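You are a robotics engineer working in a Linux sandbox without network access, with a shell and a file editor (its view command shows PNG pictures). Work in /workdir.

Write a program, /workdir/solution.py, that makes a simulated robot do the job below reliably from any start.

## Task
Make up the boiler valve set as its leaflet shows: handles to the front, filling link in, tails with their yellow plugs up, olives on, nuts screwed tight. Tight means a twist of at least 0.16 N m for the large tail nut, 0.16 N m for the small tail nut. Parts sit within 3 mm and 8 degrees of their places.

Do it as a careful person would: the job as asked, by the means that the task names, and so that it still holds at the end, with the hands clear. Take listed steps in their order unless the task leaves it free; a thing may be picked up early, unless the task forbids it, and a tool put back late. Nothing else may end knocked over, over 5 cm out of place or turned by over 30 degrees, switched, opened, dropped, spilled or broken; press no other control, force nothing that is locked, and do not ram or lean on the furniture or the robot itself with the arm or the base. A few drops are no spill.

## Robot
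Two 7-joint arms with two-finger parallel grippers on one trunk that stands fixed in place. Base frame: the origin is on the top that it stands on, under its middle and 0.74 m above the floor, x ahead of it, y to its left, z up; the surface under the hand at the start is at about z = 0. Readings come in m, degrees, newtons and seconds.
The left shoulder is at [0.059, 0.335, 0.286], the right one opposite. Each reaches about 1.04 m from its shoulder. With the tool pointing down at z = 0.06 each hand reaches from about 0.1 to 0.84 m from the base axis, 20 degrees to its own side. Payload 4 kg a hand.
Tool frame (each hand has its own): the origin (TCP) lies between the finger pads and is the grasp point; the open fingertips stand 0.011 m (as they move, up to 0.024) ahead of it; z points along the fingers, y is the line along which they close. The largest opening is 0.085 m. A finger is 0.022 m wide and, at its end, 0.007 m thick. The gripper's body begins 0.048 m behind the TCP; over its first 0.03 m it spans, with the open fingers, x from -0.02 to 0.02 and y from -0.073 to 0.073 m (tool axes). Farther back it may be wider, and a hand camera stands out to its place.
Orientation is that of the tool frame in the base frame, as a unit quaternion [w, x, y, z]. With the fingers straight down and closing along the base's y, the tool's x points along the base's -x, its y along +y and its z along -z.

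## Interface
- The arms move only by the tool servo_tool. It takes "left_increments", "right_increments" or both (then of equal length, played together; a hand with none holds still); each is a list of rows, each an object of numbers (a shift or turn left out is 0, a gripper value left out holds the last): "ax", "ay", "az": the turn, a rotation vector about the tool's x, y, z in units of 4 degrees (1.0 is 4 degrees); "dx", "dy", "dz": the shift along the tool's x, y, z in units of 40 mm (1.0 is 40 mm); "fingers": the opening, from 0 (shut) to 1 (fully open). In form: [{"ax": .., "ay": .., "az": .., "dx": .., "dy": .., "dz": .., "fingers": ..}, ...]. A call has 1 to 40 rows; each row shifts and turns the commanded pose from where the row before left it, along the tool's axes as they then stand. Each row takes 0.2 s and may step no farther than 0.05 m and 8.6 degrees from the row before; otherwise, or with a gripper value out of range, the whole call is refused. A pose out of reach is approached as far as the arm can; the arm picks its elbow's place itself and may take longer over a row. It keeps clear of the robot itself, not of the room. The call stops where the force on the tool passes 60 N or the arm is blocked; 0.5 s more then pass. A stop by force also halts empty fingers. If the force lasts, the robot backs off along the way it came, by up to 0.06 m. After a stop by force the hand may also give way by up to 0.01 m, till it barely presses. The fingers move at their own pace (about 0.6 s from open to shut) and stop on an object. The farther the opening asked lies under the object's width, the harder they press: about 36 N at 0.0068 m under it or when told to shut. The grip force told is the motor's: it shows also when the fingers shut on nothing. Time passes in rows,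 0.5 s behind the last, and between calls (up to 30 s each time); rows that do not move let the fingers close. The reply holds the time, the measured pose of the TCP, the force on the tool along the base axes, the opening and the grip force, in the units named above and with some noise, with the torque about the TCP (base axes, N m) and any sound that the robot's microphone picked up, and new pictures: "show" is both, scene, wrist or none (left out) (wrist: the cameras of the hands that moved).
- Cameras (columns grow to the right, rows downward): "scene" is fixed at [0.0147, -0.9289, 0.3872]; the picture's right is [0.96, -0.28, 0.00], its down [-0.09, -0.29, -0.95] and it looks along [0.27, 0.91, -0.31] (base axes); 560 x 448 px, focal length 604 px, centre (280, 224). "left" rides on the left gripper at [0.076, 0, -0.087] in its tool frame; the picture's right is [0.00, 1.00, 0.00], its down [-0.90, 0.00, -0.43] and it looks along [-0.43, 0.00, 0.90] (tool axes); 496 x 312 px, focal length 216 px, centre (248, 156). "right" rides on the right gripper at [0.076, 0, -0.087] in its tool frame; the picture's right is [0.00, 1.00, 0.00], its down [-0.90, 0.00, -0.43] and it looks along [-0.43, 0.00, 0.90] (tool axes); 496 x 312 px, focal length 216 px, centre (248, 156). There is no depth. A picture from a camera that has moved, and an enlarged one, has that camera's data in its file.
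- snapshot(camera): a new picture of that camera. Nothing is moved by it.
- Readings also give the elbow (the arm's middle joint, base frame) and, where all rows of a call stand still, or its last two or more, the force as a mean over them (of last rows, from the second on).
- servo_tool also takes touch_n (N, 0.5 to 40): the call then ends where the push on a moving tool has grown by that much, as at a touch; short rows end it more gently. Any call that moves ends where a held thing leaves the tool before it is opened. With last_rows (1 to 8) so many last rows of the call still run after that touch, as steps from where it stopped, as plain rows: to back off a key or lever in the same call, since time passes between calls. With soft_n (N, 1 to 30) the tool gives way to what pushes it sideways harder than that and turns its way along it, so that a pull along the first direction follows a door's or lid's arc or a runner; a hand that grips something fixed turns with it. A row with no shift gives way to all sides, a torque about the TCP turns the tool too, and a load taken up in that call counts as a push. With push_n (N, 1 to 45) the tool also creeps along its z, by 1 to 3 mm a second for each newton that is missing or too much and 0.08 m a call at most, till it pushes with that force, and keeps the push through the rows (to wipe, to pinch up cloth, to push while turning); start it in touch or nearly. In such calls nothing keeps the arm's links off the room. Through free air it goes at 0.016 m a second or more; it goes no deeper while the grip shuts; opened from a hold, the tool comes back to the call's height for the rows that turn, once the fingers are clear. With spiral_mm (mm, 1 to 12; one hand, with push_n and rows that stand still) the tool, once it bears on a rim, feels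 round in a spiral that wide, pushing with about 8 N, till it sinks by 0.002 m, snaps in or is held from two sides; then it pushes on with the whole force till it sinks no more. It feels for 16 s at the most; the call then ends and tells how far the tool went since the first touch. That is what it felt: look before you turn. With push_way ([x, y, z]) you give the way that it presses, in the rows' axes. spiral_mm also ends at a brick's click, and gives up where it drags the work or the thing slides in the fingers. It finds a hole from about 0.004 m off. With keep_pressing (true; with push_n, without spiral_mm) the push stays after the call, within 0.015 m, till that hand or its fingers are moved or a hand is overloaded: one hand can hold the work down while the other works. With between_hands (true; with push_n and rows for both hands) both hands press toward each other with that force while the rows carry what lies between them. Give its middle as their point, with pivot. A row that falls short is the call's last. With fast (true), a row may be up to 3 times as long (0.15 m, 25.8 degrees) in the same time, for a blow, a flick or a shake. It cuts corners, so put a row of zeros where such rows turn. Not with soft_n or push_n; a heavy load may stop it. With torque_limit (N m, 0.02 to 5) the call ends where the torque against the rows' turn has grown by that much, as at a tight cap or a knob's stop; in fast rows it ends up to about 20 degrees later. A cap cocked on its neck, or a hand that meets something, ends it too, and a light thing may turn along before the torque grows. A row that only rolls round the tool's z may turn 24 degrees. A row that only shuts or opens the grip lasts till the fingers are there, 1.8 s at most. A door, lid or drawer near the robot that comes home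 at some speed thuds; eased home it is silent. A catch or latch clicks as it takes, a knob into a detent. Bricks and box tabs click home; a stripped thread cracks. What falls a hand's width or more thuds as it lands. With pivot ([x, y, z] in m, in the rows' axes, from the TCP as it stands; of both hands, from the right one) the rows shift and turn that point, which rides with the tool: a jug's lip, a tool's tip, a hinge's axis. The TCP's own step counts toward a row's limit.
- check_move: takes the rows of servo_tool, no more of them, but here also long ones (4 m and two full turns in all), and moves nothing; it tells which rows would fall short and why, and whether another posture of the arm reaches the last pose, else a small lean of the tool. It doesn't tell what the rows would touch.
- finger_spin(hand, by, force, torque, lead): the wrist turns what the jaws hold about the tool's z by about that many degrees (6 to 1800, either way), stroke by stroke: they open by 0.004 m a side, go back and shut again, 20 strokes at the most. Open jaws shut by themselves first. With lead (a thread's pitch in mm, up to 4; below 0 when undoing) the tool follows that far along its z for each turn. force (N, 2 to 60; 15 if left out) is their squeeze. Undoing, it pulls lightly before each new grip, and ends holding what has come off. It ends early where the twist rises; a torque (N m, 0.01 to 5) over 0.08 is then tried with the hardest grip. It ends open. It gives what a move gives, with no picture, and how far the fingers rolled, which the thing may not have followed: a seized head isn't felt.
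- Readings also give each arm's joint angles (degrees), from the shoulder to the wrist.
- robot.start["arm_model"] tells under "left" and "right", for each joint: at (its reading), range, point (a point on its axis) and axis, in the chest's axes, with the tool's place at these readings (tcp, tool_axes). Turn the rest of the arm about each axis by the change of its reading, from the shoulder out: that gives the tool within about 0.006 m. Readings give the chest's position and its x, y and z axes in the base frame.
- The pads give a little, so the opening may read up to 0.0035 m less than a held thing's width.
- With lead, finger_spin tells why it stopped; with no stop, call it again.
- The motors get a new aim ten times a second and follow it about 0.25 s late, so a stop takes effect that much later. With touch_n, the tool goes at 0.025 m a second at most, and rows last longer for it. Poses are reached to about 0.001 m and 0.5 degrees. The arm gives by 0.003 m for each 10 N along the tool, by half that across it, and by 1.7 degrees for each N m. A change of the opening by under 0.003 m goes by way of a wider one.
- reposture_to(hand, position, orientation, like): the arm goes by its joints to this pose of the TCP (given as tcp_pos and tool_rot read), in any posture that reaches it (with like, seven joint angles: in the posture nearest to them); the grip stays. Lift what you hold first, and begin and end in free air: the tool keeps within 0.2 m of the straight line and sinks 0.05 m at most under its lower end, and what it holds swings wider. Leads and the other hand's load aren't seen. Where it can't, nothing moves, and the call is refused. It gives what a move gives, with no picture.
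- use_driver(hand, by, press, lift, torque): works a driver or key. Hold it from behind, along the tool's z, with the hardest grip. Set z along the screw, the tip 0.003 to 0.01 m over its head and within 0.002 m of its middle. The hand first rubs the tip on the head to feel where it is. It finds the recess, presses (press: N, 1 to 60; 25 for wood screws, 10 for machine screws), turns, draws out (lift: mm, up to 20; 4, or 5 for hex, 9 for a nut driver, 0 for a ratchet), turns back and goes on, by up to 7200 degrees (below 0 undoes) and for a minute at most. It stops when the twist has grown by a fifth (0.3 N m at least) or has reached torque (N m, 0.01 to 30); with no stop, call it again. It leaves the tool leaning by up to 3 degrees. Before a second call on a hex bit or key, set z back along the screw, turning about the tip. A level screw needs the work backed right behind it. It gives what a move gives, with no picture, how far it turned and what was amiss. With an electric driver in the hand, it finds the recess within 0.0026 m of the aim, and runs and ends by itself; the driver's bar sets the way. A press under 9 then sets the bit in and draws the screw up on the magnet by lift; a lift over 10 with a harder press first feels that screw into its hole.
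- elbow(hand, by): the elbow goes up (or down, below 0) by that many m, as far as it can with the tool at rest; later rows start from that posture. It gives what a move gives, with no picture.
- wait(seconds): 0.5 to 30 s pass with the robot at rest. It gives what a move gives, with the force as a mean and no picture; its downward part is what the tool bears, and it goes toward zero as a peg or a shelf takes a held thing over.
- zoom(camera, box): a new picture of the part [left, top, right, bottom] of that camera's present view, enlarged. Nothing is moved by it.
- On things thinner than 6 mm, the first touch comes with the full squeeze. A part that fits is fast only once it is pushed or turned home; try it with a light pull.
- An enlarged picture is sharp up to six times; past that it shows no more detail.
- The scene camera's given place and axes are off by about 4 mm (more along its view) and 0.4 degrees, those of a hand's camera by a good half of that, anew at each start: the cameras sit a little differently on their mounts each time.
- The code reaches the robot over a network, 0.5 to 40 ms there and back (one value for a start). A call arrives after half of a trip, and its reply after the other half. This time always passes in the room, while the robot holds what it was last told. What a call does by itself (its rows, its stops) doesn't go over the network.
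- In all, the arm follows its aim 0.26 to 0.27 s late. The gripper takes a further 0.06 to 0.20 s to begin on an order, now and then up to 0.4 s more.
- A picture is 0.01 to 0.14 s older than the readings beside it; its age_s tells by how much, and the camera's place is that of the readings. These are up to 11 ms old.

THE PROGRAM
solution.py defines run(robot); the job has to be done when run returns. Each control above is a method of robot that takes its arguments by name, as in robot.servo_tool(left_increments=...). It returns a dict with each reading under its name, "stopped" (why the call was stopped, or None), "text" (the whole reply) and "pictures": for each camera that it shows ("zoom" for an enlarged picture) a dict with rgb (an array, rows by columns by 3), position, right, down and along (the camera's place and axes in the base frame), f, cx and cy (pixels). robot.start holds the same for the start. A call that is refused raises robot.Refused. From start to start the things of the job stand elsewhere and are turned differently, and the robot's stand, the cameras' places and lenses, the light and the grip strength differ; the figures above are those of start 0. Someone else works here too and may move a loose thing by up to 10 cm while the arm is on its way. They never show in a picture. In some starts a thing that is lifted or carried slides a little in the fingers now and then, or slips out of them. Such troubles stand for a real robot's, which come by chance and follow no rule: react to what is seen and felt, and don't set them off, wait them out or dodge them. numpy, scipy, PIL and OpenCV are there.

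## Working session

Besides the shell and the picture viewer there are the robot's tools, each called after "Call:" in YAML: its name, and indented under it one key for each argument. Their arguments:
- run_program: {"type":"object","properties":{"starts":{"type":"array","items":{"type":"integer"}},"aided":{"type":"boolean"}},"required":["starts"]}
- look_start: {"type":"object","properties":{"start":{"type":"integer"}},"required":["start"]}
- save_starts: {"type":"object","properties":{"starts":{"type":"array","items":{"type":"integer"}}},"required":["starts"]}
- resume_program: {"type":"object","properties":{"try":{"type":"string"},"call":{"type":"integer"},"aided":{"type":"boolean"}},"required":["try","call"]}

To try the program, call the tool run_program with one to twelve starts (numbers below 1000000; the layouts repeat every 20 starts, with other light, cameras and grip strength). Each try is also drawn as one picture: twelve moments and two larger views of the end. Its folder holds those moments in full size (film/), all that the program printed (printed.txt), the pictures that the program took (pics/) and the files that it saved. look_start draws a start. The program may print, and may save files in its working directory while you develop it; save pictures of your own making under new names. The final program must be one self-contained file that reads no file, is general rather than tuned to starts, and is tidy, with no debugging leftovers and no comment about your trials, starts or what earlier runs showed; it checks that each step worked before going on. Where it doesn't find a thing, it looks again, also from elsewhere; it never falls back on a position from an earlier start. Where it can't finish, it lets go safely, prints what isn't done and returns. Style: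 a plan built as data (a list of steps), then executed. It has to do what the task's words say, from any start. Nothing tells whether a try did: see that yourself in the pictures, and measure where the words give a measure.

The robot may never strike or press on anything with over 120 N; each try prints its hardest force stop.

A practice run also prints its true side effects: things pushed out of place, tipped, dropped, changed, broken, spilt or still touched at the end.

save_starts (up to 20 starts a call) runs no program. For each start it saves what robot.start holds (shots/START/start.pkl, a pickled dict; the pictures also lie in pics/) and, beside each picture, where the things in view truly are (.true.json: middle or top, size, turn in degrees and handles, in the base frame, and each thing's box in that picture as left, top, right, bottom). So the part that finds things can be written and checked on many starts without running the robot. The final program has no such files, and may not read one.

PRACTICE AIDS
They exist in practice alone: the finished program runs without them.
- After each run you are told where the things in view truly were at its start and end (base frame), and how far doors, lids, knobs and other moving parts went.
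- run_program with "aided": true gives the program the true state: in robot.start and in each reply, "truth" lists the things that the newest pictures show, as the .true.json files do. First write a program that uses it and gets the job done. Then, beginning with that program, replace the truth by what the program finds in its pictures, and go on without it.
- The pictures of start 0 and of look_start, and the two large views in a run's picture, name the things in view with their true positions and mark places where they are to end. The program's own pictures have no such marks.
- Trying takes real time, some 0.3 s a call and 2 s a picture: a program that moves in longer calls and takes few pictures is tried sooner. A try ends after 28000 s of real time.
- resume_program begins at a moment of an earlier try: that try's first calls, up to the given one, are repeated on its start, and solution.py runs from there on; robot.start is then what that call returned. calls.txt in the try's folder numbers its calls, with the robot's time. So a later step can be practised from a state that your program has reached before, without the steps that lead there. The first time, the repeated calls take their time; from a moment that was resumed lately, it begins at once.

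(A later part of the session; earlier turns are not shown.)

```bash
cd /workdir && cat parts/50_parts.py
```

```text
# ---------------------------------------------------------------- the parts

@dataclass(frozen=True)
class Part:
    """Heights and lengths count from the middle of the part's top (of the link: the middle of its body).

    waiting, fitted: the top's height on the board and in the set. width, cover: where the fingers hold it and how
    far down. grips: the same (as cover, width) for a long part that has fallen. The rest is how it looks, in mm:
    radii of its rims, round lengths (from, to, radius), steps (depth, radius), a coloured band (depth, radius).
    """
    name: str
    family: str
    rim: tuple
    rough: tuple
    waiting: float
    fitted: float
    length: float
    width: float
    cover: float
    profile: tuple = ()
    steps: tuple = ()
    band: tuple = ()
    colour: str = ""
    handle: tuple = ()
    foot_rim: tuple = ()
    grips: tuple = ()

    @property
    def tall(self):
        return self.family in ("valve", "tail")


def valve(size, colour):
    rim, width, handle, band, (thread, body, flange, clip, sleeve) = {
        "large": ((12.0, 12.95), 0.026, (-0.0237, 0.0203, -0.0265), "blue", (13.2, 13.2, 17.5, 13.5, 11.0)),
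        "small": ((8.5, 9.5), 0.0232, (-0.0223, 0.019, -0.0287), "green", (10.3, 11.4, 15.5, 11.3, 9.0))}[size]
    profile = (0, 14, thread), (18, 42, body), (58, 65, clip), (66, 87, sleeve)
    steps = (46.5, flange), (53.3, flange), (65, clip), (87, sleeve)
    grips = (0.022, width), (0.061, 2 * flange * MM), (0.088, 2 * sleeve * MM)
    return Part(f"{size} {colour} valve", "valve", rim, rim, 0.092, 0.1033, 0.087, width, 0.035,
                profile, steps, (band, 62, clip), colour, handle, grips=grips)


def tail(size):
    rim, rough, width = {"large": ((7.95, 9.2), (9.2, 11.0), 0.0218), "small": ((4.45, 5.7), (5.7, 7.5), 0.0148)}[size]
    return Part(f"{size} tail", "tail", rim, rough, 0.097, 0.181, 0.092, width, 0.036,
                ((4, 92, rough[1]),), ((4, rough[1]), (92, rough[1])), ("yellow", 1.5, rim[1] + 1),
                grips=tuple((depth, width) for depth in (0.036, 0.057, 0.078)))


def olive(size):
    rim, rough, width = {"large": ((11.2, 11.95), (8.8, 12.2), 0.0245), "small": ((7.7, 8.45), (5.4, 8.7), 0.0176)}[size]
    return Part(f"{size} olive", "olive", rim, rough, 0.032, 0.1103, 0.007, width, 0.008,
                ((0, 7, rough[1]),), ((7, rim[1]),), ("brass", 3.5, rough[1]))


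def nut(size):
    rim, foot_rim, width = {"large": ((11.55, 14.35), (13.3, 15.65), 0.032), "small": ((8.1, 10.4), (10.1, 11.55), 0.0237)}[size]
    return Part(f"{size} nut", "nut", rim, rim, 0.0355, 0.1205, 0.0185, width, 0.016,
                ((-0.5, 3.5, rim[1] + 0.4),), band=("brass", 9, foot_rim[1]), foot_rim=foot_rim)


LINK = Part("filling link", "link", (), (), 0.042, 0.105, 0.036, 0.0194, 0.021)
COLLARS_DEPTH, COLLARS_WIDTH = 0.021, 0.081
PORT_RIM, PORT_TOP, PORT_BEHIND = (7.05, 8.4), 0.080, 0.0334
NUT_SHOULDER = 0.0035
SUPPORTS = (0.0, 0.008, 0.017)


def upright_heights(part):
    """Where the part's top is when it stands in its place on the board, on the table, the jig's foot or the board."""
    return [part.waiting, *(support + part.length for support in SUPPORTS)]


def hexagon(across_flats):
    """With corners along x."""
    corners = [heading(60 * k) * across_flats / np.sqrt(3) for k in range(7)]
    return joined(stroke(0.9 * a + 0.1 * b, 0.1 * a + 0.9 * b) for a, b in zip(corners, corners[1:]))


def link_outline(flat=False):
    """Body, band, pipe and collars from above, with the length along y; `flat` leaves out what depends on the slant."""
    corners = np.array([(9.7, 0, 0), (4.8, 0, 8.4), (-4.8, 0, 8.4), (-9.7, 0, 0)]) * MM
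    band = circle(9.8 * MM, 32).moved((0, 0, 0), turn((1, 0, 0), 90))
    collar = circle(7.5 * MM, 32)
    pieces = []
    for way in (heading(90), heading(-90)):
        pieces += [stroke(corner + 5 * MM * way, corner + 15 * MM * way, 8) for corner in corners[::3 if flat else 1]]
        pieces += [stroke(a + 16 * MM * way, b + 16 * MM * way, 5) for a, b in zip(corners, corners[1:])]
        pieces += [stroke((x, 0, 0) + 18 * MM * way, (x, 0, 0) + 30 * MM * way) for x in (-5 * MM, 5 * MM)]
        pieces.append(band.only(band.points[:, 2] > MM).moved(4 * MM * way))
        if not flat:
            pieces.append(collar.only(np.abs(collar.points[:, 0]) > 5.5 * MM).moved(33 * MM * way - 17 * MM * UP))
    return joined(pieces)


def outline_of(part):
    return link_outline() if part.family == "link" else rings(*part.rim)


@dataclass
class Sighting:
    """A part's top and axes, however it lies, and how well the pictures bear that out."""
    top: np.ndarray
    axes: np.ndarray
    score: float

    @property
    def yaw(self):
        return bearing(self.axes[:, 0])

    @property
    def tilt(self):
        return float(np.degrees(np.arccos(np.clip(self.axes[2, 2], -1, 1))))


def traces(outline, yaws, views, middle, half):
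    """Where this level outline shows at the middle's height, likeliest first; two views must agree."""
    plans = [Plan(view, middle, half, 0.8 * MM) for view in views]
    scores = np.array([np.sort([plan.follows(outline, yaw) for plan in plans], axis=0)[-2] for yaw in yaws])
    for place, score in plans[0].peaks(scores.max(0), 0.2, 0.008):
        row, column = np.round((place - plans[0].points[0, 0])[:2] / plans[0].step).astype(int)
        yield Sighting(place, turn(UP, yaws[scores[:, row, column].argmax()]), score)


def candidates(part, views, middle, half):
    """Where the part may be standing with its top at the middle's height, likeliest first."""
    outline, yaws = (link_outline(flat=True), range(-90, 90, 6)) if part.family == "link" else (rings(*part.rough), [0])
    return [found for found in islice(traces(outline, yaws, views, middle, half), 8)
            if not part.colour or any(handle_yaw(view, found.top, part) is not None for view in views)]


def handle_yaw(view, top, part):
    """The bearing from an upright valve's handle to its axis, or None where no handle of its colour shows."""
    out, half, below = part.handle
    bar = joined(stroke((x, 2 * MM - half, below), (x, half - 2 * MM, below), 18) for x in out + np.array([-2, 0, 2]) * MM)
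    yaws = np.arange(-180, 180, 2)
    points = top + bar.points @ np.swapaxes(from_rotvec(yaws[:, None] * UP), 1, 2)
    share = gaussian_filter1d(coloured(view.sample(points), part.colour).mean(1), 1.5, mode="wrap")
    return float(yaws[share.argmax()]) if share.max() > 0.3 else None


def exact_handle_yaw(view, top, part, yaw):
    out, half, below = part.handle
    sides = joined(stroke((x, 6 * MM * way, 0), (x, 17 * MM * way, 0)) for x in (-4 * MM, 4 * MM) for way in (-1, 1))
    ends = joined(stroke((-2 * MM, y, 0), (2 * MM, y, 0), 5) for y in (-half, half))
    return match_level([view], joined([sides, ends]), top + below * UP + out * heading(yaw), 3 * MM, yaw, 10)[1]


def hex_yaw(view, top, across_flats):
    """The bearing of a corner of the hexagon under this top, or None if the thing is round."""
    outline, edges, yaws = hexagon(across_flats), edge_field(view.rgb, 1.5), np.arange(0, 60, 0.5)
    axes = np.swapaxes(from_rotvec(yaws[:, None] * UP), 1, 2)
    scores = agreement(view, edges, top - NUT_SHOULDER * UP + outline.points @ axes, outline.ways @ axes).mean(1)
    scores = gaussian_filter1d(scores, 3, mode="wrap")
    return float(yaws[scores.argmax()]) if scores.max() > 0.3 and np.ptp(scores) > 0.2 else None


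def brass_wall(view, part, top, axes=np.eye(3)):
    """How much of the side that faces the camera is brass, which an empty peg's is not."""
    ring = circle(part.rim[1] * MM)
    facing = ring.points[ring.points @ unit((view.eye - top) @ axes * (1, 1, 0)) > 0.6 * part.rim[1] * MM]
    wall = facing - UP * np.array([0.2, 0.35, 0.5])[:, None, None] * part.length
    return coloured(view.sample(top + wall @ axes.T), "brass").mean()


def recognise(view, part, place, yaw, reach):
    """Place and yaw of the part if it stands upright within reach of this place, else None."""
    if part.family == "link":
        place, yaw, score = match_level([view], link_outline(), place, reach, yaw, 10)
        return (place, yaw) if score > 0.36 else None
    place, _, score = match_level([view], outline_of(part), place, reach)
    if score < 0.45:
        return None
    if part.family == "valve":
        yaw = handle_yaw(view, place, part)
        yaw = None if yaw is None else exact_handle_yaw(view, place, part, yaw)
    elif part.family == "tail":
        yaw = yaw if coloured(view.sample(place + rings(1, 2, 3).points[None]), "yellow").mean() > 0.5 else None
    elif part.family == "nut":
        upside_down = match_level([view], rings(*part.foot_rim), place, 3 * MM)[2] > score
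        yaw = None if upside_down else hex_yaw(view, place, part.width)
    elif part.family == "olive":
        others = (nut(size) for size in ("large", "small"))
        if brass_wall(view, part, place) < 0.6 or any(
                recognise(view, other, view.on_level(view.project(place), other.waiting), 0, 0.005) for other in others):
            yaw = None
    return None if yaw is None else (place, yaw)
```

```bash
cd /workdir && cat parts/55_strays.py
```

```text
# ---------------------------------------------------------------- parts that have fallen

LEVEL = (1, 1, 0, 0, 0, 1)
LINK_LYING = turn((0, 1, 0), 85)


def nut_flats(part):
    """The edges round a nut's flats, and for each point the normals of the two faces that meet there."""
    edges, faces = [], []
    for angle in range(0, 360, 60):
        corner, flat = heading(angle) * (part.width / np.sqrt(3) - 0.2 * MM), heading(angle + 30)
        edges.append(stroke(corner - UP * 5.5 * MM, corner - UP * 16 * MM, 5))
        faces += [(flat, heading(angle - 30))] * 5
        for depth, end in ((3.4 * MM, UP), (18.1 * MM, -UP)):
            middle, half = flat * part.width / 2 - UP * depth, heading(angle + 120) * part.width / 6
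            edges.append(stroke(middle - half, middle + half, 3))
            faces += [(flat, end)] * 3
    return joined(edges), np.array(faces)


class Shape:
    """What a part shows from any side. Its round lengths are drawn with x towards the camera."""

    def __init__(self, part):
        self.middle, self.radius = -UP * part.length / 2, part.profile[-1][2] * MM if part.tall else part.width / 2
        arc = circle(1.0, 16)
        facing = arc.only(arc.points[:, 0] > 0.3)
        edges = [circle(radius * MM, 14) for radius in part.rim]
        edges += [circle(radius * MM, 14).moved(-UP * part.length) for radius in part.foot_rim]
        in_rims = np.arange(14 * len(edges))
        for upper, lower, radius in np.array(part.profile) * MM:
            count = 2 + int((lower - upper) / 0.003)
            edges += [stroke((0, y, -upper - MM), (0, y, MM - lower), count) for y in (-radius, radius)]
        edges += [Outline(facing.points * radius - UP * depth, facing.ways) for depth, radius in np.array(part.steps) * MM]
        self.edges = joined(edges)
        self.on_flank = np.abs(self.edges.ways[:, 2]) > 0.5
        self.on_top, self.on_foot = (np.isin(np.arange(len(self.on_flank)), rim) for rim in (in_rims[:28], in_rims[28:]))
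        colour, depth, radius = part.band
        self.band, self.handle = (colour, facing.points * radius * MM - UP * depth * MM), None
        self.flats = nut_flats(part) if part.family == "nut" else None
        self.floors = sorted({round(z - part.length, 4) for z in upright_heights(part)})
        if part.handle:
            out, half, below = part.handle
            corners = product((-MM, MM), np.linspace(3 * MM - half, half - 3 * MM, 4), (-2.5 * MM, -8.5 * MM))
            self.handle = part.colour, np.array(list(corners)) + (out, 0, below)

    def likeness(self, views, point, blur):
        """A function that scores many poses near the point at once, forgiving errors of about `blur`."""
        fields = []
        for view in views:
            view = view.crop(point, 0.15, blur)
            masks = [mark and cv2.GaussianBlur(coloured(view.rgb, mark[0]).astype(np.float32), (0, 0), 1.0)
                     for mark in (self.band, self.handle)]
            fields.append((view, edge_field(view.rgb, 1.0), *masks))

        def score(tops, axes):
            axis, total = axes[:, :, 2], 0
            for view, edges, band, handle in fields:
                sight = unit(view.eye - tops - axes @ self.middle)
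                side = unit(np.cross(axis, sight))
                frame = np.stack([np.cross(side, axis), side, axis], axis=1)
                broadside, _, end_on = (frame @ sight[..., None]).swapaxes(0, 1)
                on_top = np.clip(4 * end_on, 0, 1) if self.flats else np.clip(0.4 + 2 * end_on, 0.1, 1)
                weights = np.select([self.on_top, self.on_foot, self.on_flank], [on_top, np.clip(-4 * end_on, 0, 1), broadside], 1)
                points, ways = self.edges.points @ frame, self.edges.ways @ frame
                if self.flats:
                    outline, faces = self.flats
                    points = np.hstack([points, outline.points @ axes.swapaxes(1, 2)])
                    ways = np.hstack([ways, outline.ways @ axes.swapaxes(1, 2)])
                    shown = np.einsum("efk,njk,nj->nef", faces, axes, sight, optimize=True).max(2)
                    weights = np.hstack([weights, np.clip(4 * shown, 0, 1)])
                follows = agreement(view, edges, tops[:, None] + points, ways)
                total = total + (follows * weights).sum(1) / weights.sum(1)
                total += 0.15 * view.sample(tops[:, None] + self.band[1] @ frame, band).mean(1)
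                if self.handle:
                    spots = self.handle[1] @ axes.swapaxes(1, 2)
                    ahead, beside = np.moveaxis(spots @ frame[:, :2].swapaxes(1, 2), 2, 0)
                    hidden = (ahead < 0) & (np.abs(beside) < 0.013)
                    total += 0.25 * np.maximum(view.sample(tops[:, None] + spots, handle), 0.6 * hidden).mean(1)
            return total / len(views) + 30 * np.minimum(0, self.lowest(tops, axis) + 0.003)
        return score

    def lowest(self, top, axis):
        """The height of the lowest point of the round lengths."""
        ends = np.minimum(top[..., 2], top[..., 2] + 2 * self.middle[2] * axis[..., 2])
        return ends - self.radius * np.hypot(axis[..., 0], axis[..., 1])

    def guesses(self, anchor, colour, count):
        """Random poses that put a mark of this colour at the anchor."""
        dice = np.random.default_rng(0)
        axes = Rotation.random(count, dice).as_matrix()
        marks = [self.band[1].mean(0) * (0, 0, 1)] if self.band[0] == colour else []
        if self.handle and self.handle[0] == colour:
            marks += [self.handle[1].mean(0) + (0, y, 0) for y in (-0.016, 0, 0, 0.016)]
        marks = dice.choice(marks, count)
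        tops = anchor + dice.normal(size=(count, 3)) * 2 * MM - (axes @ marks[..., None])[..., 0]
        keep = self.lowest(tops, axes[:, :, 2]) > -0.008
        return tops[keep], axes[keep]

    def resting(self, place, tilts, floors, count):
        """Random poses near the place in which a small part rests on something level."""
        dice = np.random.default_rng(0)
        axes = Rotation.from_euler("ZX", np.c_[dice.uniform(0, 360, count), dice.choice(tilts, count)], degrees=True).as_matrix()
        tops = place + dice.normal(size=(count, 3)) * 2 * MM - axes @ self.middle
        tops[:, 2] += dice.choice(floors, count) - self.lowest(tops, axes[:, :, 2])
        return tops, axes

    def refine(self, views, tops, axes, levels, free=(1, 1, 1, 1, 1, 1)):
        """Improves guessed poses by ever smaller random shifts and turns (along and about the base's axes, as far as
        they are `free`); a level is a blur in mm and how many poses to follow."""
        dice, lever, brood = np.random.default_rng(0), max(-self.middle[2], 0.012), 60
        for blur, count in levels:
            score = self.likeness(views, (tops + axes @ self.middle).mean(0), blur * MM)
            best = np.argsort(-score(tops, axes))[:count]
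            tops, axes = tops[best], axes[best]
            for size in np.array([1.5, 1.2, 1.0, 0.7, 0.5, 0.3]) * blur * MM:
                steps = dice.normal(size=(len(tops), brood, 6)) * size * dice.uniform(0.2, 1, (len(tops), brood, 1)) * free
                steps[..., 3:] /= lever
                if all(free):
                    steps[..., 3:] += axes[:, None, :, 2] * dice.normal(size=(len(tops), brood, 1)) * size / lever * 2
                    steps[:, :12, 3:] = axes[:, None, :, 2] * np.radians(30) * np.arange(12)[:, None]
                    steps[:, :12, :3] = 0
                steps[:, 0] = 0
                middles = ((tops + axes @ self.middle)[:, None] + steps[..., :3]).reshape(-1, 3)
                axes = Rotation.from_rotvec(steps[..., 3:].reshape(-1, 3)).as_matrix() @ np.repeat(axes, brood, axis=0)
                tops = middles - axes @ self.middle
                scores = score(tops, axes).reshape(-1, brood)
                best = scores.argmax(1) + np.arange(len(scores)) * brood
                tops, axes, scores = tops[best], axes[best], scores.max(1)
        return Sighting(tops[scores.argmax()], axes[scores.argmax()], float(scores.max()))


def blobs(views, colour):
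    """The places of small patches of this colour that two of the views agree on."""
    rays = []
    for view in views:
        _, _, stats, middles = cv2.connectedComponentsWithStats(coloured(view.rgb, colour).astype(np.uint8))
        pixel = view.eye[2] / view.f
        fitting = (stats[:, 4] * pixel ** 2 > (3 * MM) ** 2) & (stats[:, 2:4].max(1) * pixel < 0.08)
        rays.append([(view.eye, ray) for ray in unit(view.rays(middles[fitting] + 0.5))])
    found = []
    for first, second in combinations(rays, 2):
        for (eye, ray), (other_eye, other_ray) in product(first, second):
            reach = np.linalg.lstsq(np.c_[ray, -other_ray], other_eye - eye, rcond=None)[0]
            a, b = eye + reach[0] * ray, other_eye + reach[1] * other_ray
            if np.linalg.norm(a - b) < 0.005 and 0 < a[2] < 0.125:
                found.append((np.linalg.norm(a - b), (a + b) / 2))
    places = []
    for _, place in sorted(found, key=lambda each: each[0]):
        if all(np.linalg.norm(place - other) > 0.008 for other in places):
            places.append(place)
    return places


def distinct(found, part, least):
    """The sightings that are good enough, the best first and one for each place."""
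    kept, middles = [], []
    for each in sorted(found, key=lambda each: -each.score):
        middle = each.top - each.axes[:, 2] * part.length / 2
        if each.score > least and all(np.linalg.norm(middle - other) > part.length / 4 + 0.012 for other in middles):
            kept.append(each)
            middles.append(middle)
    return kept


def tall_sightings(part, views, wanted):
    """Every pose in which a valve or a tail shows in these views; `wanted` tells which places count."""
    shape = Shape(part)
    anchors = [(place, colour) for colour in {part.band[0], part.colour} - {""} for place in blobs(views, colour) if wanted(place)]
    anchors.sort(key=lambda anchor: -shape.refine(views, *shape.guesses(*anchor, 3000), [(1.8, 6)]).score)
    levels = (1.8, 60), (1.3, 12), (0.9, 4), (0.6, 2)
    found = [shape.refine(views, *shape.guesses(*anchor, 12000), levels) for anchor in anchors[:10]]
    return sorted(distinct(found, part, 0.5), key=lambda seen: seen.tilt < 20)


def examine(part, views, seen):
    """The exact pose of a valve or a tail from enlarged pictures; None if they do not bear the sighting out."""
    shape = Shape(part)
    exact = shape.refine(views, seen.top[None], seen.axes[None], [(1.5, 1), (1, 1), (0.6, 1), (0.4, 1)])
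    colour, marks = shape.handle or (shape.band[0], rings(2, part.rim[1]).points)
    shown = max(coloured(view.sample(exact.top + marks[None] @ exact.axes.T), colour).mean() for view in views)
    return exact if exact.score > 0.5 and shown > 0.2 else None


def could_rest(part, views, point, floor):
    """Whether the colours round the point suit a brass part on this floor: the boards are wood, their pegs black."""
    def wood(radius, height):
        ring = at_height(point, height) + circle(radius, 24).points[None]
        return np.mean([coloured(view.sample(ring), "brass") for view in views])

    on_board = wood(part.width / 2 + 0.008, floor)
    on_peg = floor > SUPPORTS[-1] + MM
    return (on_board > 0.25 if floor >= SUPPORTS[-1] else on_board < 0.7) and (on_peg or wood(0.3 * part.width, floor + part.length) > 0.3)


def small_sightings(part, views, middle, wanted):
    """Every pose in which an olive or a nut seems to rest near the middle, judged first by what it would show on top."""
    long, wide = (0.013, part.width / np.sqrt(3)) if part.foot_rim else (part.length, 0.6 * part.width)
    side = joined([stroke((-0.4 * wide, y, 0), (0.4 * wide, y, 0)) for y in (-long / 2, long / 2)]
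                  + [stroke((x, -0.4 * long, 0), (x, 0.4 * long, 0)) for x in (-wide / 2, wide / 2) if part.foot_rim])
    attitudes = [(0, rings(*part.rim), [0], part.length), (90, side, range(0, 180, 10), part.width)]
    attitudes += [(180, rings(*part.foot_rim), [0], part.length)] if part.foot_rim else []
    shape, found = Shape(part), []
    for (tilt, outline, yaws, height), floor in product(attitudes, shape.floors):
        seen = (trace for trace in traces(outline, yaws, views, at_height(middle, floor + height), 0.15)
                if wanted(trace.top) and could_rest(part, views, trace.top, floor))
        for trace in islice(seen, 8):
            found.append(shape.refine(views, *shape.resting(trace.top, [tilt], [floor], 500), [(1.0, 4), (0.6, 2)], LEVEL))
    return distinct(found, part, 0.42)[:9]


def identify(part, views, point):
    """The pose of the olive or nut at this point; None if there is none, or if another part fits better."""
    def best_rest(other):
        shape = Shape(other)
        floors = [floor for floor in shape.floors if could_rest(other, views, point, floor)]
        rests = [shape.refine(views, *shape.resting(point, [tilt], floors, 1500), [(1, 10), (0.6, 4), (0.35, 2)], LEVEL)
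                 for tilt in (0, 90, 180)[:3 if other.foot_rim else 2] if floors]
        return max(rests, key=lambda rest: rest.score, default=Sighting(point, np.eye(3), 0))

    shape, seen = Shape(part), best_rest(part)
    askew = shape.refine(views, *shape.resting(point, range(180 if part.foot_rim else 90), shape.floors, 6000),
                         [(1.2, 30), (0.8, 10), (0.5, 3), (0.35, 2)])
    if askew.score > seen.score + 0.08 > 0.4 and abs(wrap(askew.tilt, 180)) > 20 and all(
            brass_wall(view, part, askew.top, askew.axes) > 0.7 for view in views):
        seen = askew
    if part.family == "olive" and np.mean([brass_wall(view, part, seen.top, seen.axes) for view in views]) < 0.5:
        return None
    rivals = [make(size) for make in (nut, olive)[:1 if part.foot_rim else 2] for size in ("large", "small")]
    beaten = any(best_rest(rival).score + 0.15 * (rival.family != part.family) > seen.score for rival in rivals if rival != part)
    return None if beaten or seen.score < 0.47 else seen


def link_side():
    """The link as it shows when it lies on its side, with its x down."""
    lines = [(-4.8, 5, -8.4, 15, -8.4), (-4.8, 5, 8.4, 15, 8.4), (-9.7, 5, 0, 15, 0), (0, 17.5, 5, 24, 5), (0, 17.5, -5, 23, -5),
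             (0, 26, 4.8, 31, 3.1), (0, 32, 2.5, 35.5, -1), (0, 36.1, -2, 37.8, -7), (0, 28, -10, 28, -15), (0, 38, -9, 38, -15),
             (0, 25.5, -17.5, 25.5, -24.5), (0, 40.5, -17.5, 40.5, -24.5), (0, 28, -27, 28, -32), (0, 38, -27, 38, -32)]
    arc = circle(1.0, 40)
    arc = arc.only(arc.points[:, 0] < -0.4)
    pieces = []
    for way in (-1, 1):
        pieces += [stroke((x, way * y, z), (x, way * end_y, end_z), 2 + int(np.hypot(end_y - y, end_z - z) / 0.002))
                   for x, y, z, end_y, end_z in np.array(lines) * MM]
        pieces += [stroke(np.array([-9.7, 16 * way, 0]) * MM, np.array([-4.8, 16 * way, z]) * MM, 5) for z in (-8.4, 8.4)]
        pieces.append(Outline(arc.points * 9.8 * MM, arc.ways).moved((0, 4 * MM * way, 0), turn((1, 0, 0), 90)))
        pieces.append(Outline(arc.points[::2] * 7.5 * MM, arc.ways[::2]).moved(np.array([0, 33 * way, -16.5]) * MM))
    return joined(pieces)


def link_sightings(views, middle):
    """Every pose in which the link seems to stand or lie near the middle."""
    standing = [seen for z in upright_heights(LINK) for seen in candidates(LINK, views, at_height(middle, z), 0.15)]
    side = link_side().moved(0, LINK_LYING)
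    lying = [Sighting(seen.top, seen.axes @ LINK_LYING, seen.score) for floor in SUPPORTS
             for seen in islice(traces(side, range(-180, 180, 5), views, at_height(middle, floor + 0.0095), 0.15), 3)]
    return sorted(distinct(standing, LINK, 0.22)[:3] + distinct(lying, LINK, 0.22)[:2], key=lambda seen: -seen.score)


def examine_link(views, seen):
    """The link's exact pose from enlarged pictures; None if they do not bear the sighting out."""
    attitude, outline = (LINK_LYING, link_side()) if seen.tilt > 45 else (np.eye(3), link_outline())
    place, yaw, score = match_level(views, outline.moved(0, attitude), seen.top, 0.004, seen.yaw, 6)
    return Sighting(place, turn(UP, yaw) @ attitude, score) if score > 0.28 else None


def clear_spot(view, wish):
    """A patch of bare table near the wished place."""
    plan = Plan(view, at_height(wish, 0.0), (0.16, 0.2), 2 * MM)
    red, green, blue = np.moveaxis(cv2.GaussianBlur(plan.rgb, (0, 0), 1.0), -1, 0)
    bare = plan.seen & (green > 1.03 * red) & (green > 0.97 * blue) & (np.linalg.norm(plan.edges, axis=-1) < 0.3)
    room = distance_transform_edt(np.pad(bare, 1))[1:-1, 1:-1] * plan.step
    worth = np.minimum(room, 0.075) - 0.2 * np.linalg.norm((plan.points - wish)[..., :2], axis=-1)
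    if room.flat[worth.argmax()] < 0.035:
        raise Trouble("there is no bare table to set a part down on")
    return plan.points.reshape(-1, 3)[worth.argmax()]
```

```bash
cd /workdir && sed -n 1,330p parts/60_job.py
```

```text
# ---------------------------------------------------------------- the job

@dataclass(frozen=True)
class Step:
    part: Part
    station: int

    def __str__(self):
        return f"{self.part.name} at place {self.station + 1}"


VALVES = (valve("large", "red"), valve("small", "red"), valve("small", "blue"), valve("large", "blue"))
SIZES = ("large", "small", "small", "large")
PLAN = ([Step(part, station) for station, part in enumerate(VALVES)] + [Step(LINK, 2)]
        + [Step(make(size), station) for make in (tail, olive, nut) for station, size in enumerate(SIZES)])

ATTEMPTS = 8
PALM = 0.0481
RUN_DOWN, NUT_TIGHT_TOP = 1380, 0.1132
TORQUES = (0.25, 0.25, 0.22, 0.22, 0.2, 0.2)
LOOK_POINT = np.array([0.03, 0.0, 0.062])
LOOKOUTS = ((0.34, 0.24), (0.26, 0.33), (0.34, 0.42))
CALIBRATION_POSES = ((180, 0.13, -0.02), (90, 0.17, -0.01), (0, 0.13, -0.02), (0, 0.2, 0.04), (-80, 0.17, -0.01))
NUDGES = np.array([(0, 0, 0), (-1.5, 0, 0), (1.5, 0, 0), (0, 1.2, 0), (0, -1.2, 0), (-3, 0, 0), (3, 0, 0)]) * MM
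# How much narrower than a part the fingers may close on it, and how far the hand may lean to stand it on the table.
SLACK = {"valve": 0.007, "link": 0.0035, "tail": 0.0035, "olive": 0.0015, "nut": 0.0035}
LEANS = {"valve": (-55, 55), "link": (-40, 55), "tail": (-55, 55), "olive": (-28, 55), "nut": (-28, 55)}
# Boxes (x, y from the jig; half sizes; height) that cover the wall, the leaning leaflet and the crate.
SURROUNDINGS = ((0.6, 0, 0.2, 2, 2), (0.29, 0, 0.12, 0.22, 0.07), (0.305, 0, 0.1, 0.22, 0.14), (0.32, 0, 0.08, 0.22, 0.21),
                (0.34, 0, 0.065, 0.22, 0.27), (0.1, -0.8, 0.3, 0.28, 0.06))


@dataclass
class Grip:
    """Where the TCP goes to take a part, the tool's axes, and how wide the part is there."""
    place: np.ndarray
    axes: np.ndarray
    width: float

    def unlike(self, other):
        """About how far the fingers stand from where they do in the other grip."""
        fingers = np.linalg.norm(self.axes[:, 2] - other.axes[:, 2])
        closing = np.linalg.norm(np.cross(self.axes[:, 1], other.axes[:, 1]))
        return np.linalg.norm(self.place - other.place) + 0.04 * fingers + 0.03 * closing


@dataclass
class Hold:
    """A held part with its top and axes in the tool's frame."""
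    part: Part
    place: np.ndarray
    axes: np.ndarray

    def balls(self):
        radius = 0.03 if self.part.handle else self.part.width / 2
        depths = self.part.length / 2 + max(self.part.length / 2 - radius, 0) * np.linspace(-1, 1, 5)
        return np.c_[self.place - depths[:, None] * self.axes[:, 2], np.full(5, radius)]


def grip_at(tips, axes, floor, width):
    """The grip that brings the fingertips here. Where they would touch the floor, their lower corners come nearer."""
    slope = axes[2, 0]
    lowest = floor + FINGER_WIDTH / 2 * abs(slope) + MM
    if abs(slope) > 0.15:
        tips = tips + axes[:, 0] * np.clip(max(lowest - tips[2], 0) / slope, -0.006, 0.006)
    return Grip(at_height(tips, max(tips[2], lowest)) - axes[:, 2] * fingertip(width), axes, width)


def opening_for(grip):
    """Wide enough for a hexagon's corners too."""
    return min(1.16 * grip.width + 0.01, FULL_OPENING)


def standing_pitch(axis):
    """The pitch at which the hand holds a part upright whose axis lies this way in the tool's frame."""
    return float(np.degrees(np.arctan2(axis[0], -axis[2])))


def fallen_grips(part, seen, axes):
    """The grips that a hand with these axes has on a part in any pose, the one nearest to its top first."""
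    axis, fingers = seen.axes[:, 2], axes[:, 2]
    if part.family == "link":
        collars = seen.top - axis * COLLARS_DEPTH
        floor = seen.top[2] - 0.0095 if seen.tilt > 45 else min(seen.top[2] - 0.025, SUPPORTS[-1])
        return [grip_at(collars + fingers * 0.008, axes, floor, COLLARS_WIDTH)]
    floor = max(Shape(part).lowest(seen.top, axis), 0) + 0.5 * MM
    if not part.tall:
        return [grip_at(seen.top - axis * 0.55 * part.length + fingers * 0.004, axes, floor, part.width)]
    along, back = axis @ fingers, FINGER_WIDTH / 2 * abs(axis @ axes[:, 0])
    return [grip_at(seen.top - axis * (cover + 0.007 * along - back) + fingers * 0.007, axes, floor, width)
            for cover, width in part.grips[:0 if along > 0.5 else 1 if along < -0.5 else None]]


def fits_fingers(part, opening):
    """Whether fingers at this opening can be holding the part."""
    return opening > part.width - SLACK[part.family]


class Job:
    def __init__(self, robot):
        shared = {"reply": robot.start}
        self.left, self.right = Arm(robot, "left", shared), Arm(robot, "right", shared)
        self.jig = self.origin = None
        self.tops = [(JIG_TOP, circle(radius - 0.3 * MM)) for radius in HOLE_RADII]
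        self.hold = None
        self.surveys, self.benches = {}, {}
        self.taken, self.failed, self.in_doubt = [], [], set()
        self.falls = {step.part: [] for step in PLAN}

    def debug(self, *what):
        pass

    # getting about

    def park(self, arm):
        place = np.array([0.40, 0.55 * arm.way, 0.32])
        if apart(arm.tcp, place) > 0.01:
            arm.cross(place, down(0), FULL_OPENING / 2)

    def take_turn(self, arm):
        self.park(self.left if arm is self.right else self.right)

    def picture_from(self, arm, x, y):
        arm.cross(arm.lookout(x, y), down(0, 15), None if self.hold else FULL_OPENING)
        return arm.picture()

    def find_jig(self, arm):
        for x, y in ((0.3, 0.0), (0.36, 0.1), (0.36, -0.1), (0.24, 0.0)):
            jig = spot_jig(self.picture_from(arm, x, y), self.tops)
            if jig is not None:
                self.jig = jig
                return
        raise Trouble("the jig is not to be seen")

    def get_ready(self, arm):
        """Finds the jig, and how this hand's camera sits, from views of the jig's holes."""
        self.take_turn(arm)
        for left in reversed(range(3)):
            try:
                if self.jig is None:
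                    self.find_jig(arm)
                views = []
                for yaw, height, offset in CALIBRATION_POSES:
                    yaw *= -arm.way
                    go = arm.move if views else arm.cross
                    go(at_height(self.jig.middle + heading(yaw) * offset, height), down(yaw), FULL_OPENING)
                    views.append(arm.picture())
                arm.mount, self.jig = calibrate(views, self.jig)
                self.origin = self.jig.middle if self.origin is None else self.origin
                return
            except Trouble:
                self.jig = None
                if not left:
                    raise

    def room(self, place, axes, width):
        """The least gap that the hand and its load keep from the surroundings, the jig and what stands in it."""
        balls = np.vstack([hand_balls(width)] + ([self.hold.balls()] if self.hold else []))
        middles, radii = place + balls[:, :3] @ axes.T, balls[:, 3]
        boxes = [(self.origin[0] + x, self.origin[1] + y, *size) for x, y, *size in SURROUNDINGS]
        for station, (height, _) in enumerate(self.tops):
            boxes += [(*self.jig.hole(station)[:2], *size)
                      for size in ((0.024, 0.04, JIG_TOP), (0.035, 0.018, min(height, PORT_TOP)), (0.012, 0.012, height))]
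        boxes = np.array(boxes)[:, None]
        outside = np.dstack([np.abs(middles[:, :2] - boxes[..., :2]) - boxes[..., 2:4], middles[:, 2] - boxes[..., 4]])
        gaps = np.linalg.norm(np.maximum(outside, 0), axis=-1) - radii
        return min(gaps.min(), (middles[:, 2] - radii)[balls[:, 2] < -0.04].min())

    def carry(self, arm, place, axes, lowest):
        """Takes the held part over to the place, no higher than it takes to keep clear."""
        for height in np.arange(lowest, 0.31, 0.015):
            path = arm.line(at_height(place, height), axes, 0.015, start=(at_height(arm.aim[0], height), arm.aim[1]))
            if min(self.room(*pose, arm.width) for pose in path) > -MM:
                break
        self.debug("carry", arm, self.hold.part, None, (height - lowest) * 1000)
        arm.travel(place, axes, height)
        self.check_hold(arm)

    def bench(self, arm, near=None):
        """A bare patch of table behind the board on this arm's side; the last one, if the part to be moved is there."""
        if near is None or arm not in self.benches or apart(near, self.benches[arm]) > 0.06:
            wish = at_height(self.origin + (0.23, 0.37 * arm.way, 0), 0.0)
            self.benches[arm] = clear_spot(self.picture_from(arm, *wish[:2]), wish)
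        return self.benches[arm]

    # finding

    def find(self, arm, part, thorough):
        """Place and yaw of an upright part of this kind, from a close look. A fallen one is first stood up."""
        for _ in range(5):
            for seen, stray in self.likely(arm, part, thorough):
                failures = len(self.failures(seen.top))
                if seen.tilt < 10 and failures < 2 and (found := self.look_closely(arm, part, seen)):
                    return found
                if stray and failures < 6 and self.rescue(arm, part, seen):
                    break
            else:
                raise Missing(f"the {part.name} is not to be seen" + " standing on its board" * (not thorough))
        raise Trouble(f"the {part.name} does not stand up")

    def failures(self, top):
        return [grip for place, grip in self.failed if np.linalg.norm(place - top) < 0.01]

    def usual_grip(self, arm, part, place, yaw):
        """The grip in which an upright part is fitted; None if there is no reach or no room for it."""
        outward = arm.outward(place)
        facing = {"valve": outward + np.clip(wrap(yaw - outward), -165, 165), "link": yaw + 90,
                  "nut": outward + wrap(yaw - outward, 60)}.get(part.family, 0)
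        axes = arm.nearest_upright(place, facing)
        if axes is None:
            return None
        floor = SUPPORTS[-1] if abs(place[2] - part.waiting) < MM else place[2] - part.length
        grip = grip_at(place + (axes[:, 2] - UP) * part.cover / 2, axes, floor, part.width)
        return grip if self.room(grip.place, axes, part.width + 0.012) > -0.004 else None

    def look_closely(self, arm, part, seen):
        grip = self.usual_grip(arm, part, seen.top, seen.yaw if part.family == "link" else 0)
        if grip is None or self.room(seen.top - grip.axes @ LOOK_POINT, grip.axes, part.width + 0.02) < -0.004:
            return None
        arm.cross(seen.top - grip.axes @ LOOK_POINT, grip.axes, part.width + 0.02)
        view = arm.close_up(seen.top, 0.045 if part.family in ("valve", "link") else 0.03)
        found = recognise(view, part, seen.top, seen.yaw, 0.008)
        self.debug("confirm", arm, part, None, (seen.top * 1000, found))
        return found if found and self.usual_grip(arm, part, *found) else None

    def likely(self, arm, part, thorough):
        """Sightings of such a part, and whether each was examined: where one fell, on its board, there once more, and
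        then ever farther afield. Unless the search is thorough, it leaves out all but the board and falls at the jig."""
        def around(points):
            return ((seen, True) for point in points for seen in self.strays(arm, part, point))

        way = 1 if part.family in ("valve", "link") else -1
        falls = [point for point in self.falls[part] if thorough or abs(point[1] - self.jig.middle[1]) < 0.15]
        board = ((seen, False) for _ in range(2) for seen in self.surveyed(arm, part, way))
        afield = [self.origin + (x, y * way, 0) for y in (0.3, 0.08, 0.5, -0.14) for x in (0, 0.18, -0.18) if thorough]
        return chain(around(falls[:3]), board, around(afield))

    def surveyed(self, arm, part, way):
        """Where such a part may stand on the board on this side. Pictures in which none was found are not kept."""
        if way not in self.surveys:
            self.surveys[way] = [self.picture_from(arm, x, y * way) for x, y in LOOKOUTS]
            self.taken = []
        for seen in candidates(part, self.surveys[way], np.array([0.33, 0.33 * way, part.waiting]), (0.22, 0.3)):
            if self.is_loose(part, seen.top) and all(apart(seen.top, gone) > 0.008 for gone in self.taken):
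                yield seen
        self.surveys.pop(way, None)

    def note_fall(self, part, point):
        self.falls[part] = [point] + [fall for fall in self.falls[part] if apart(fall, point) > 0.05]
        self.surveys = {}

    def is_loose(self, part, point):
        """Whether such a part here would not be one of those already fitted."""
        return point[2] < 0.03 or all(apart(point, self.jig.hole(station)) > 0.04
                                      for station, (height, _) in enumerate(self.tops) if height > part.fitted - 0.003)

    def inspect(self, arm, point, radius):
        """Enlarged pictures of the point from three sides."""
        views = []
        for dx, dy in ((-0.03, 0.14), (-0.18, 0.0), (-0.03, -0.14)):
            place = arm.lookout(point[0] + dx, point[1] + dy)
            arm.cross(place, down(0, 15 if point[0] > place[0] else 0), FULL_OPENING)
            views.append(arm.close_up(point, radius))
        return views

    def strays(self, arm, part, point):
        """Parts of this kind near the point in whatever pose, each borne out by a second look."""
        def wanted(place):
            return self.is_loose(part, place)

        views = self.inspect(arm, at_height(point, 0.03), 0.125)
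        found = (link_sightings(views, point) if part.family == "link" else
                 tall_sightings(part, views, wanted) if part.tall else small_sightings(part, views, point, wanted))
        self.debug("strays", arm, part, None, (point * 1000, [(s.top * 1000, round(s.tilt), round(s.score, 2)) for s in found]))
        for seen in found:
            middle = seen.top - seen.axes[:, 2] * part.length / 2
            views = self.inspect(arm, middle, 0.06 if part.length > 0.03 else 0.02 + part.length / 2)
            seen = (examine_link(views, seen) if part.family == "link" else
                    examine(part, views, seen) if part.tall else identify(part, views, middle))
            self.debug("examined", arm, part, None, seen and (seen.top * 1000, round(seen.tilt), round(seen.score, 2)))
            if seen and seen.tilt < 10:
                height = min(upright_heights(part), key=lambda z: abs(z - seen.top[2]))
                seen.top[2] = height if abs(height - seen.top[2]) < 0.004 else seen.top[2]
            if seen and wanted(seen.top):
                yield seen

    # handling

    def take(self, arm, part, top, axes, grip, approach):
        """Comes in on the part from the approach, feeling its way, shuts the fingers and eases the part off its seat."""
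        self.failed.append((top, grip))
        blocked = arm.move(approach, step=0.01, touch_n=6) if np.linalg.norm(arm.aim[0] - approach) > MM else False
        touched = blocked or arm.move(grip.place + UP * MM, step=0.005, touch_n=6)
        if touched and np.linalg.norm(arm.tcp - grip.place) > min(0.006, part.cover / 2):
            raise Trouble(f"something is in the way of the {part.name}")
        if touched:
            arm.move(arm.aim[0] + UP * MM)
        else:
            arm.settle(grip.place, grip.axes, 0.6 * MM)
        opening = arm.fingers(0)
        if not fits_fingers(part, opening) or opening > 1.2 * grip.width:
            self.failed.append((top, grip))
            raise Trouble(f"the fingers did not close on the {part.name}")
        self.failed.pop()
        self.taken.append(top)
        tcp, tool = arm.pose()
        self.hold = Hold(part, tool.T @ (top - tcp) * (1, 0, 1), tool.T @ axes)
        self.debug("gripped", arm, part, self.hold)
        if part.family == "olive":
            arm.move(arm.aim[0] + UP * 0.004, step=0.4 * MM)
        arm.move(arm.aim[0] + UP * 0.014, step=0.005, touch_n=6 if part.family == "valve" else 3.5)
        self.check_hold(arm)

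    def check_hold(self, arm):
        if not fits_fingers(self.hold.part, arm.width):
            raise Trouble(f"the {self.hold.part.name} slipped out of the fingers")

    def pick(self, arm, part, place, yaw):
        grip = self.usual_grip(arm, part, place, yaw)
        above = grip.place + UP * (part.cover + 0.006)
        arm.travel(above, grip.axes, above[2], part.width + (0.02 if part.length > 0.03 else 0.012))
        yaw = yaw if part.family in ("valve", "link") else bearing(grip.axes[:, 0])
        self.take(arm, part, place, turn(UP, yaw), grip, above)

    def measure_slide(self, arm):
        """Sees how far the held part has slid down in the fingers and notes its new place. False if it is not seen."""
        part, (tcp, axes) = self.hold.part, arm.pose()
        least, most = -4, min(part.cover / MM, 28)
```

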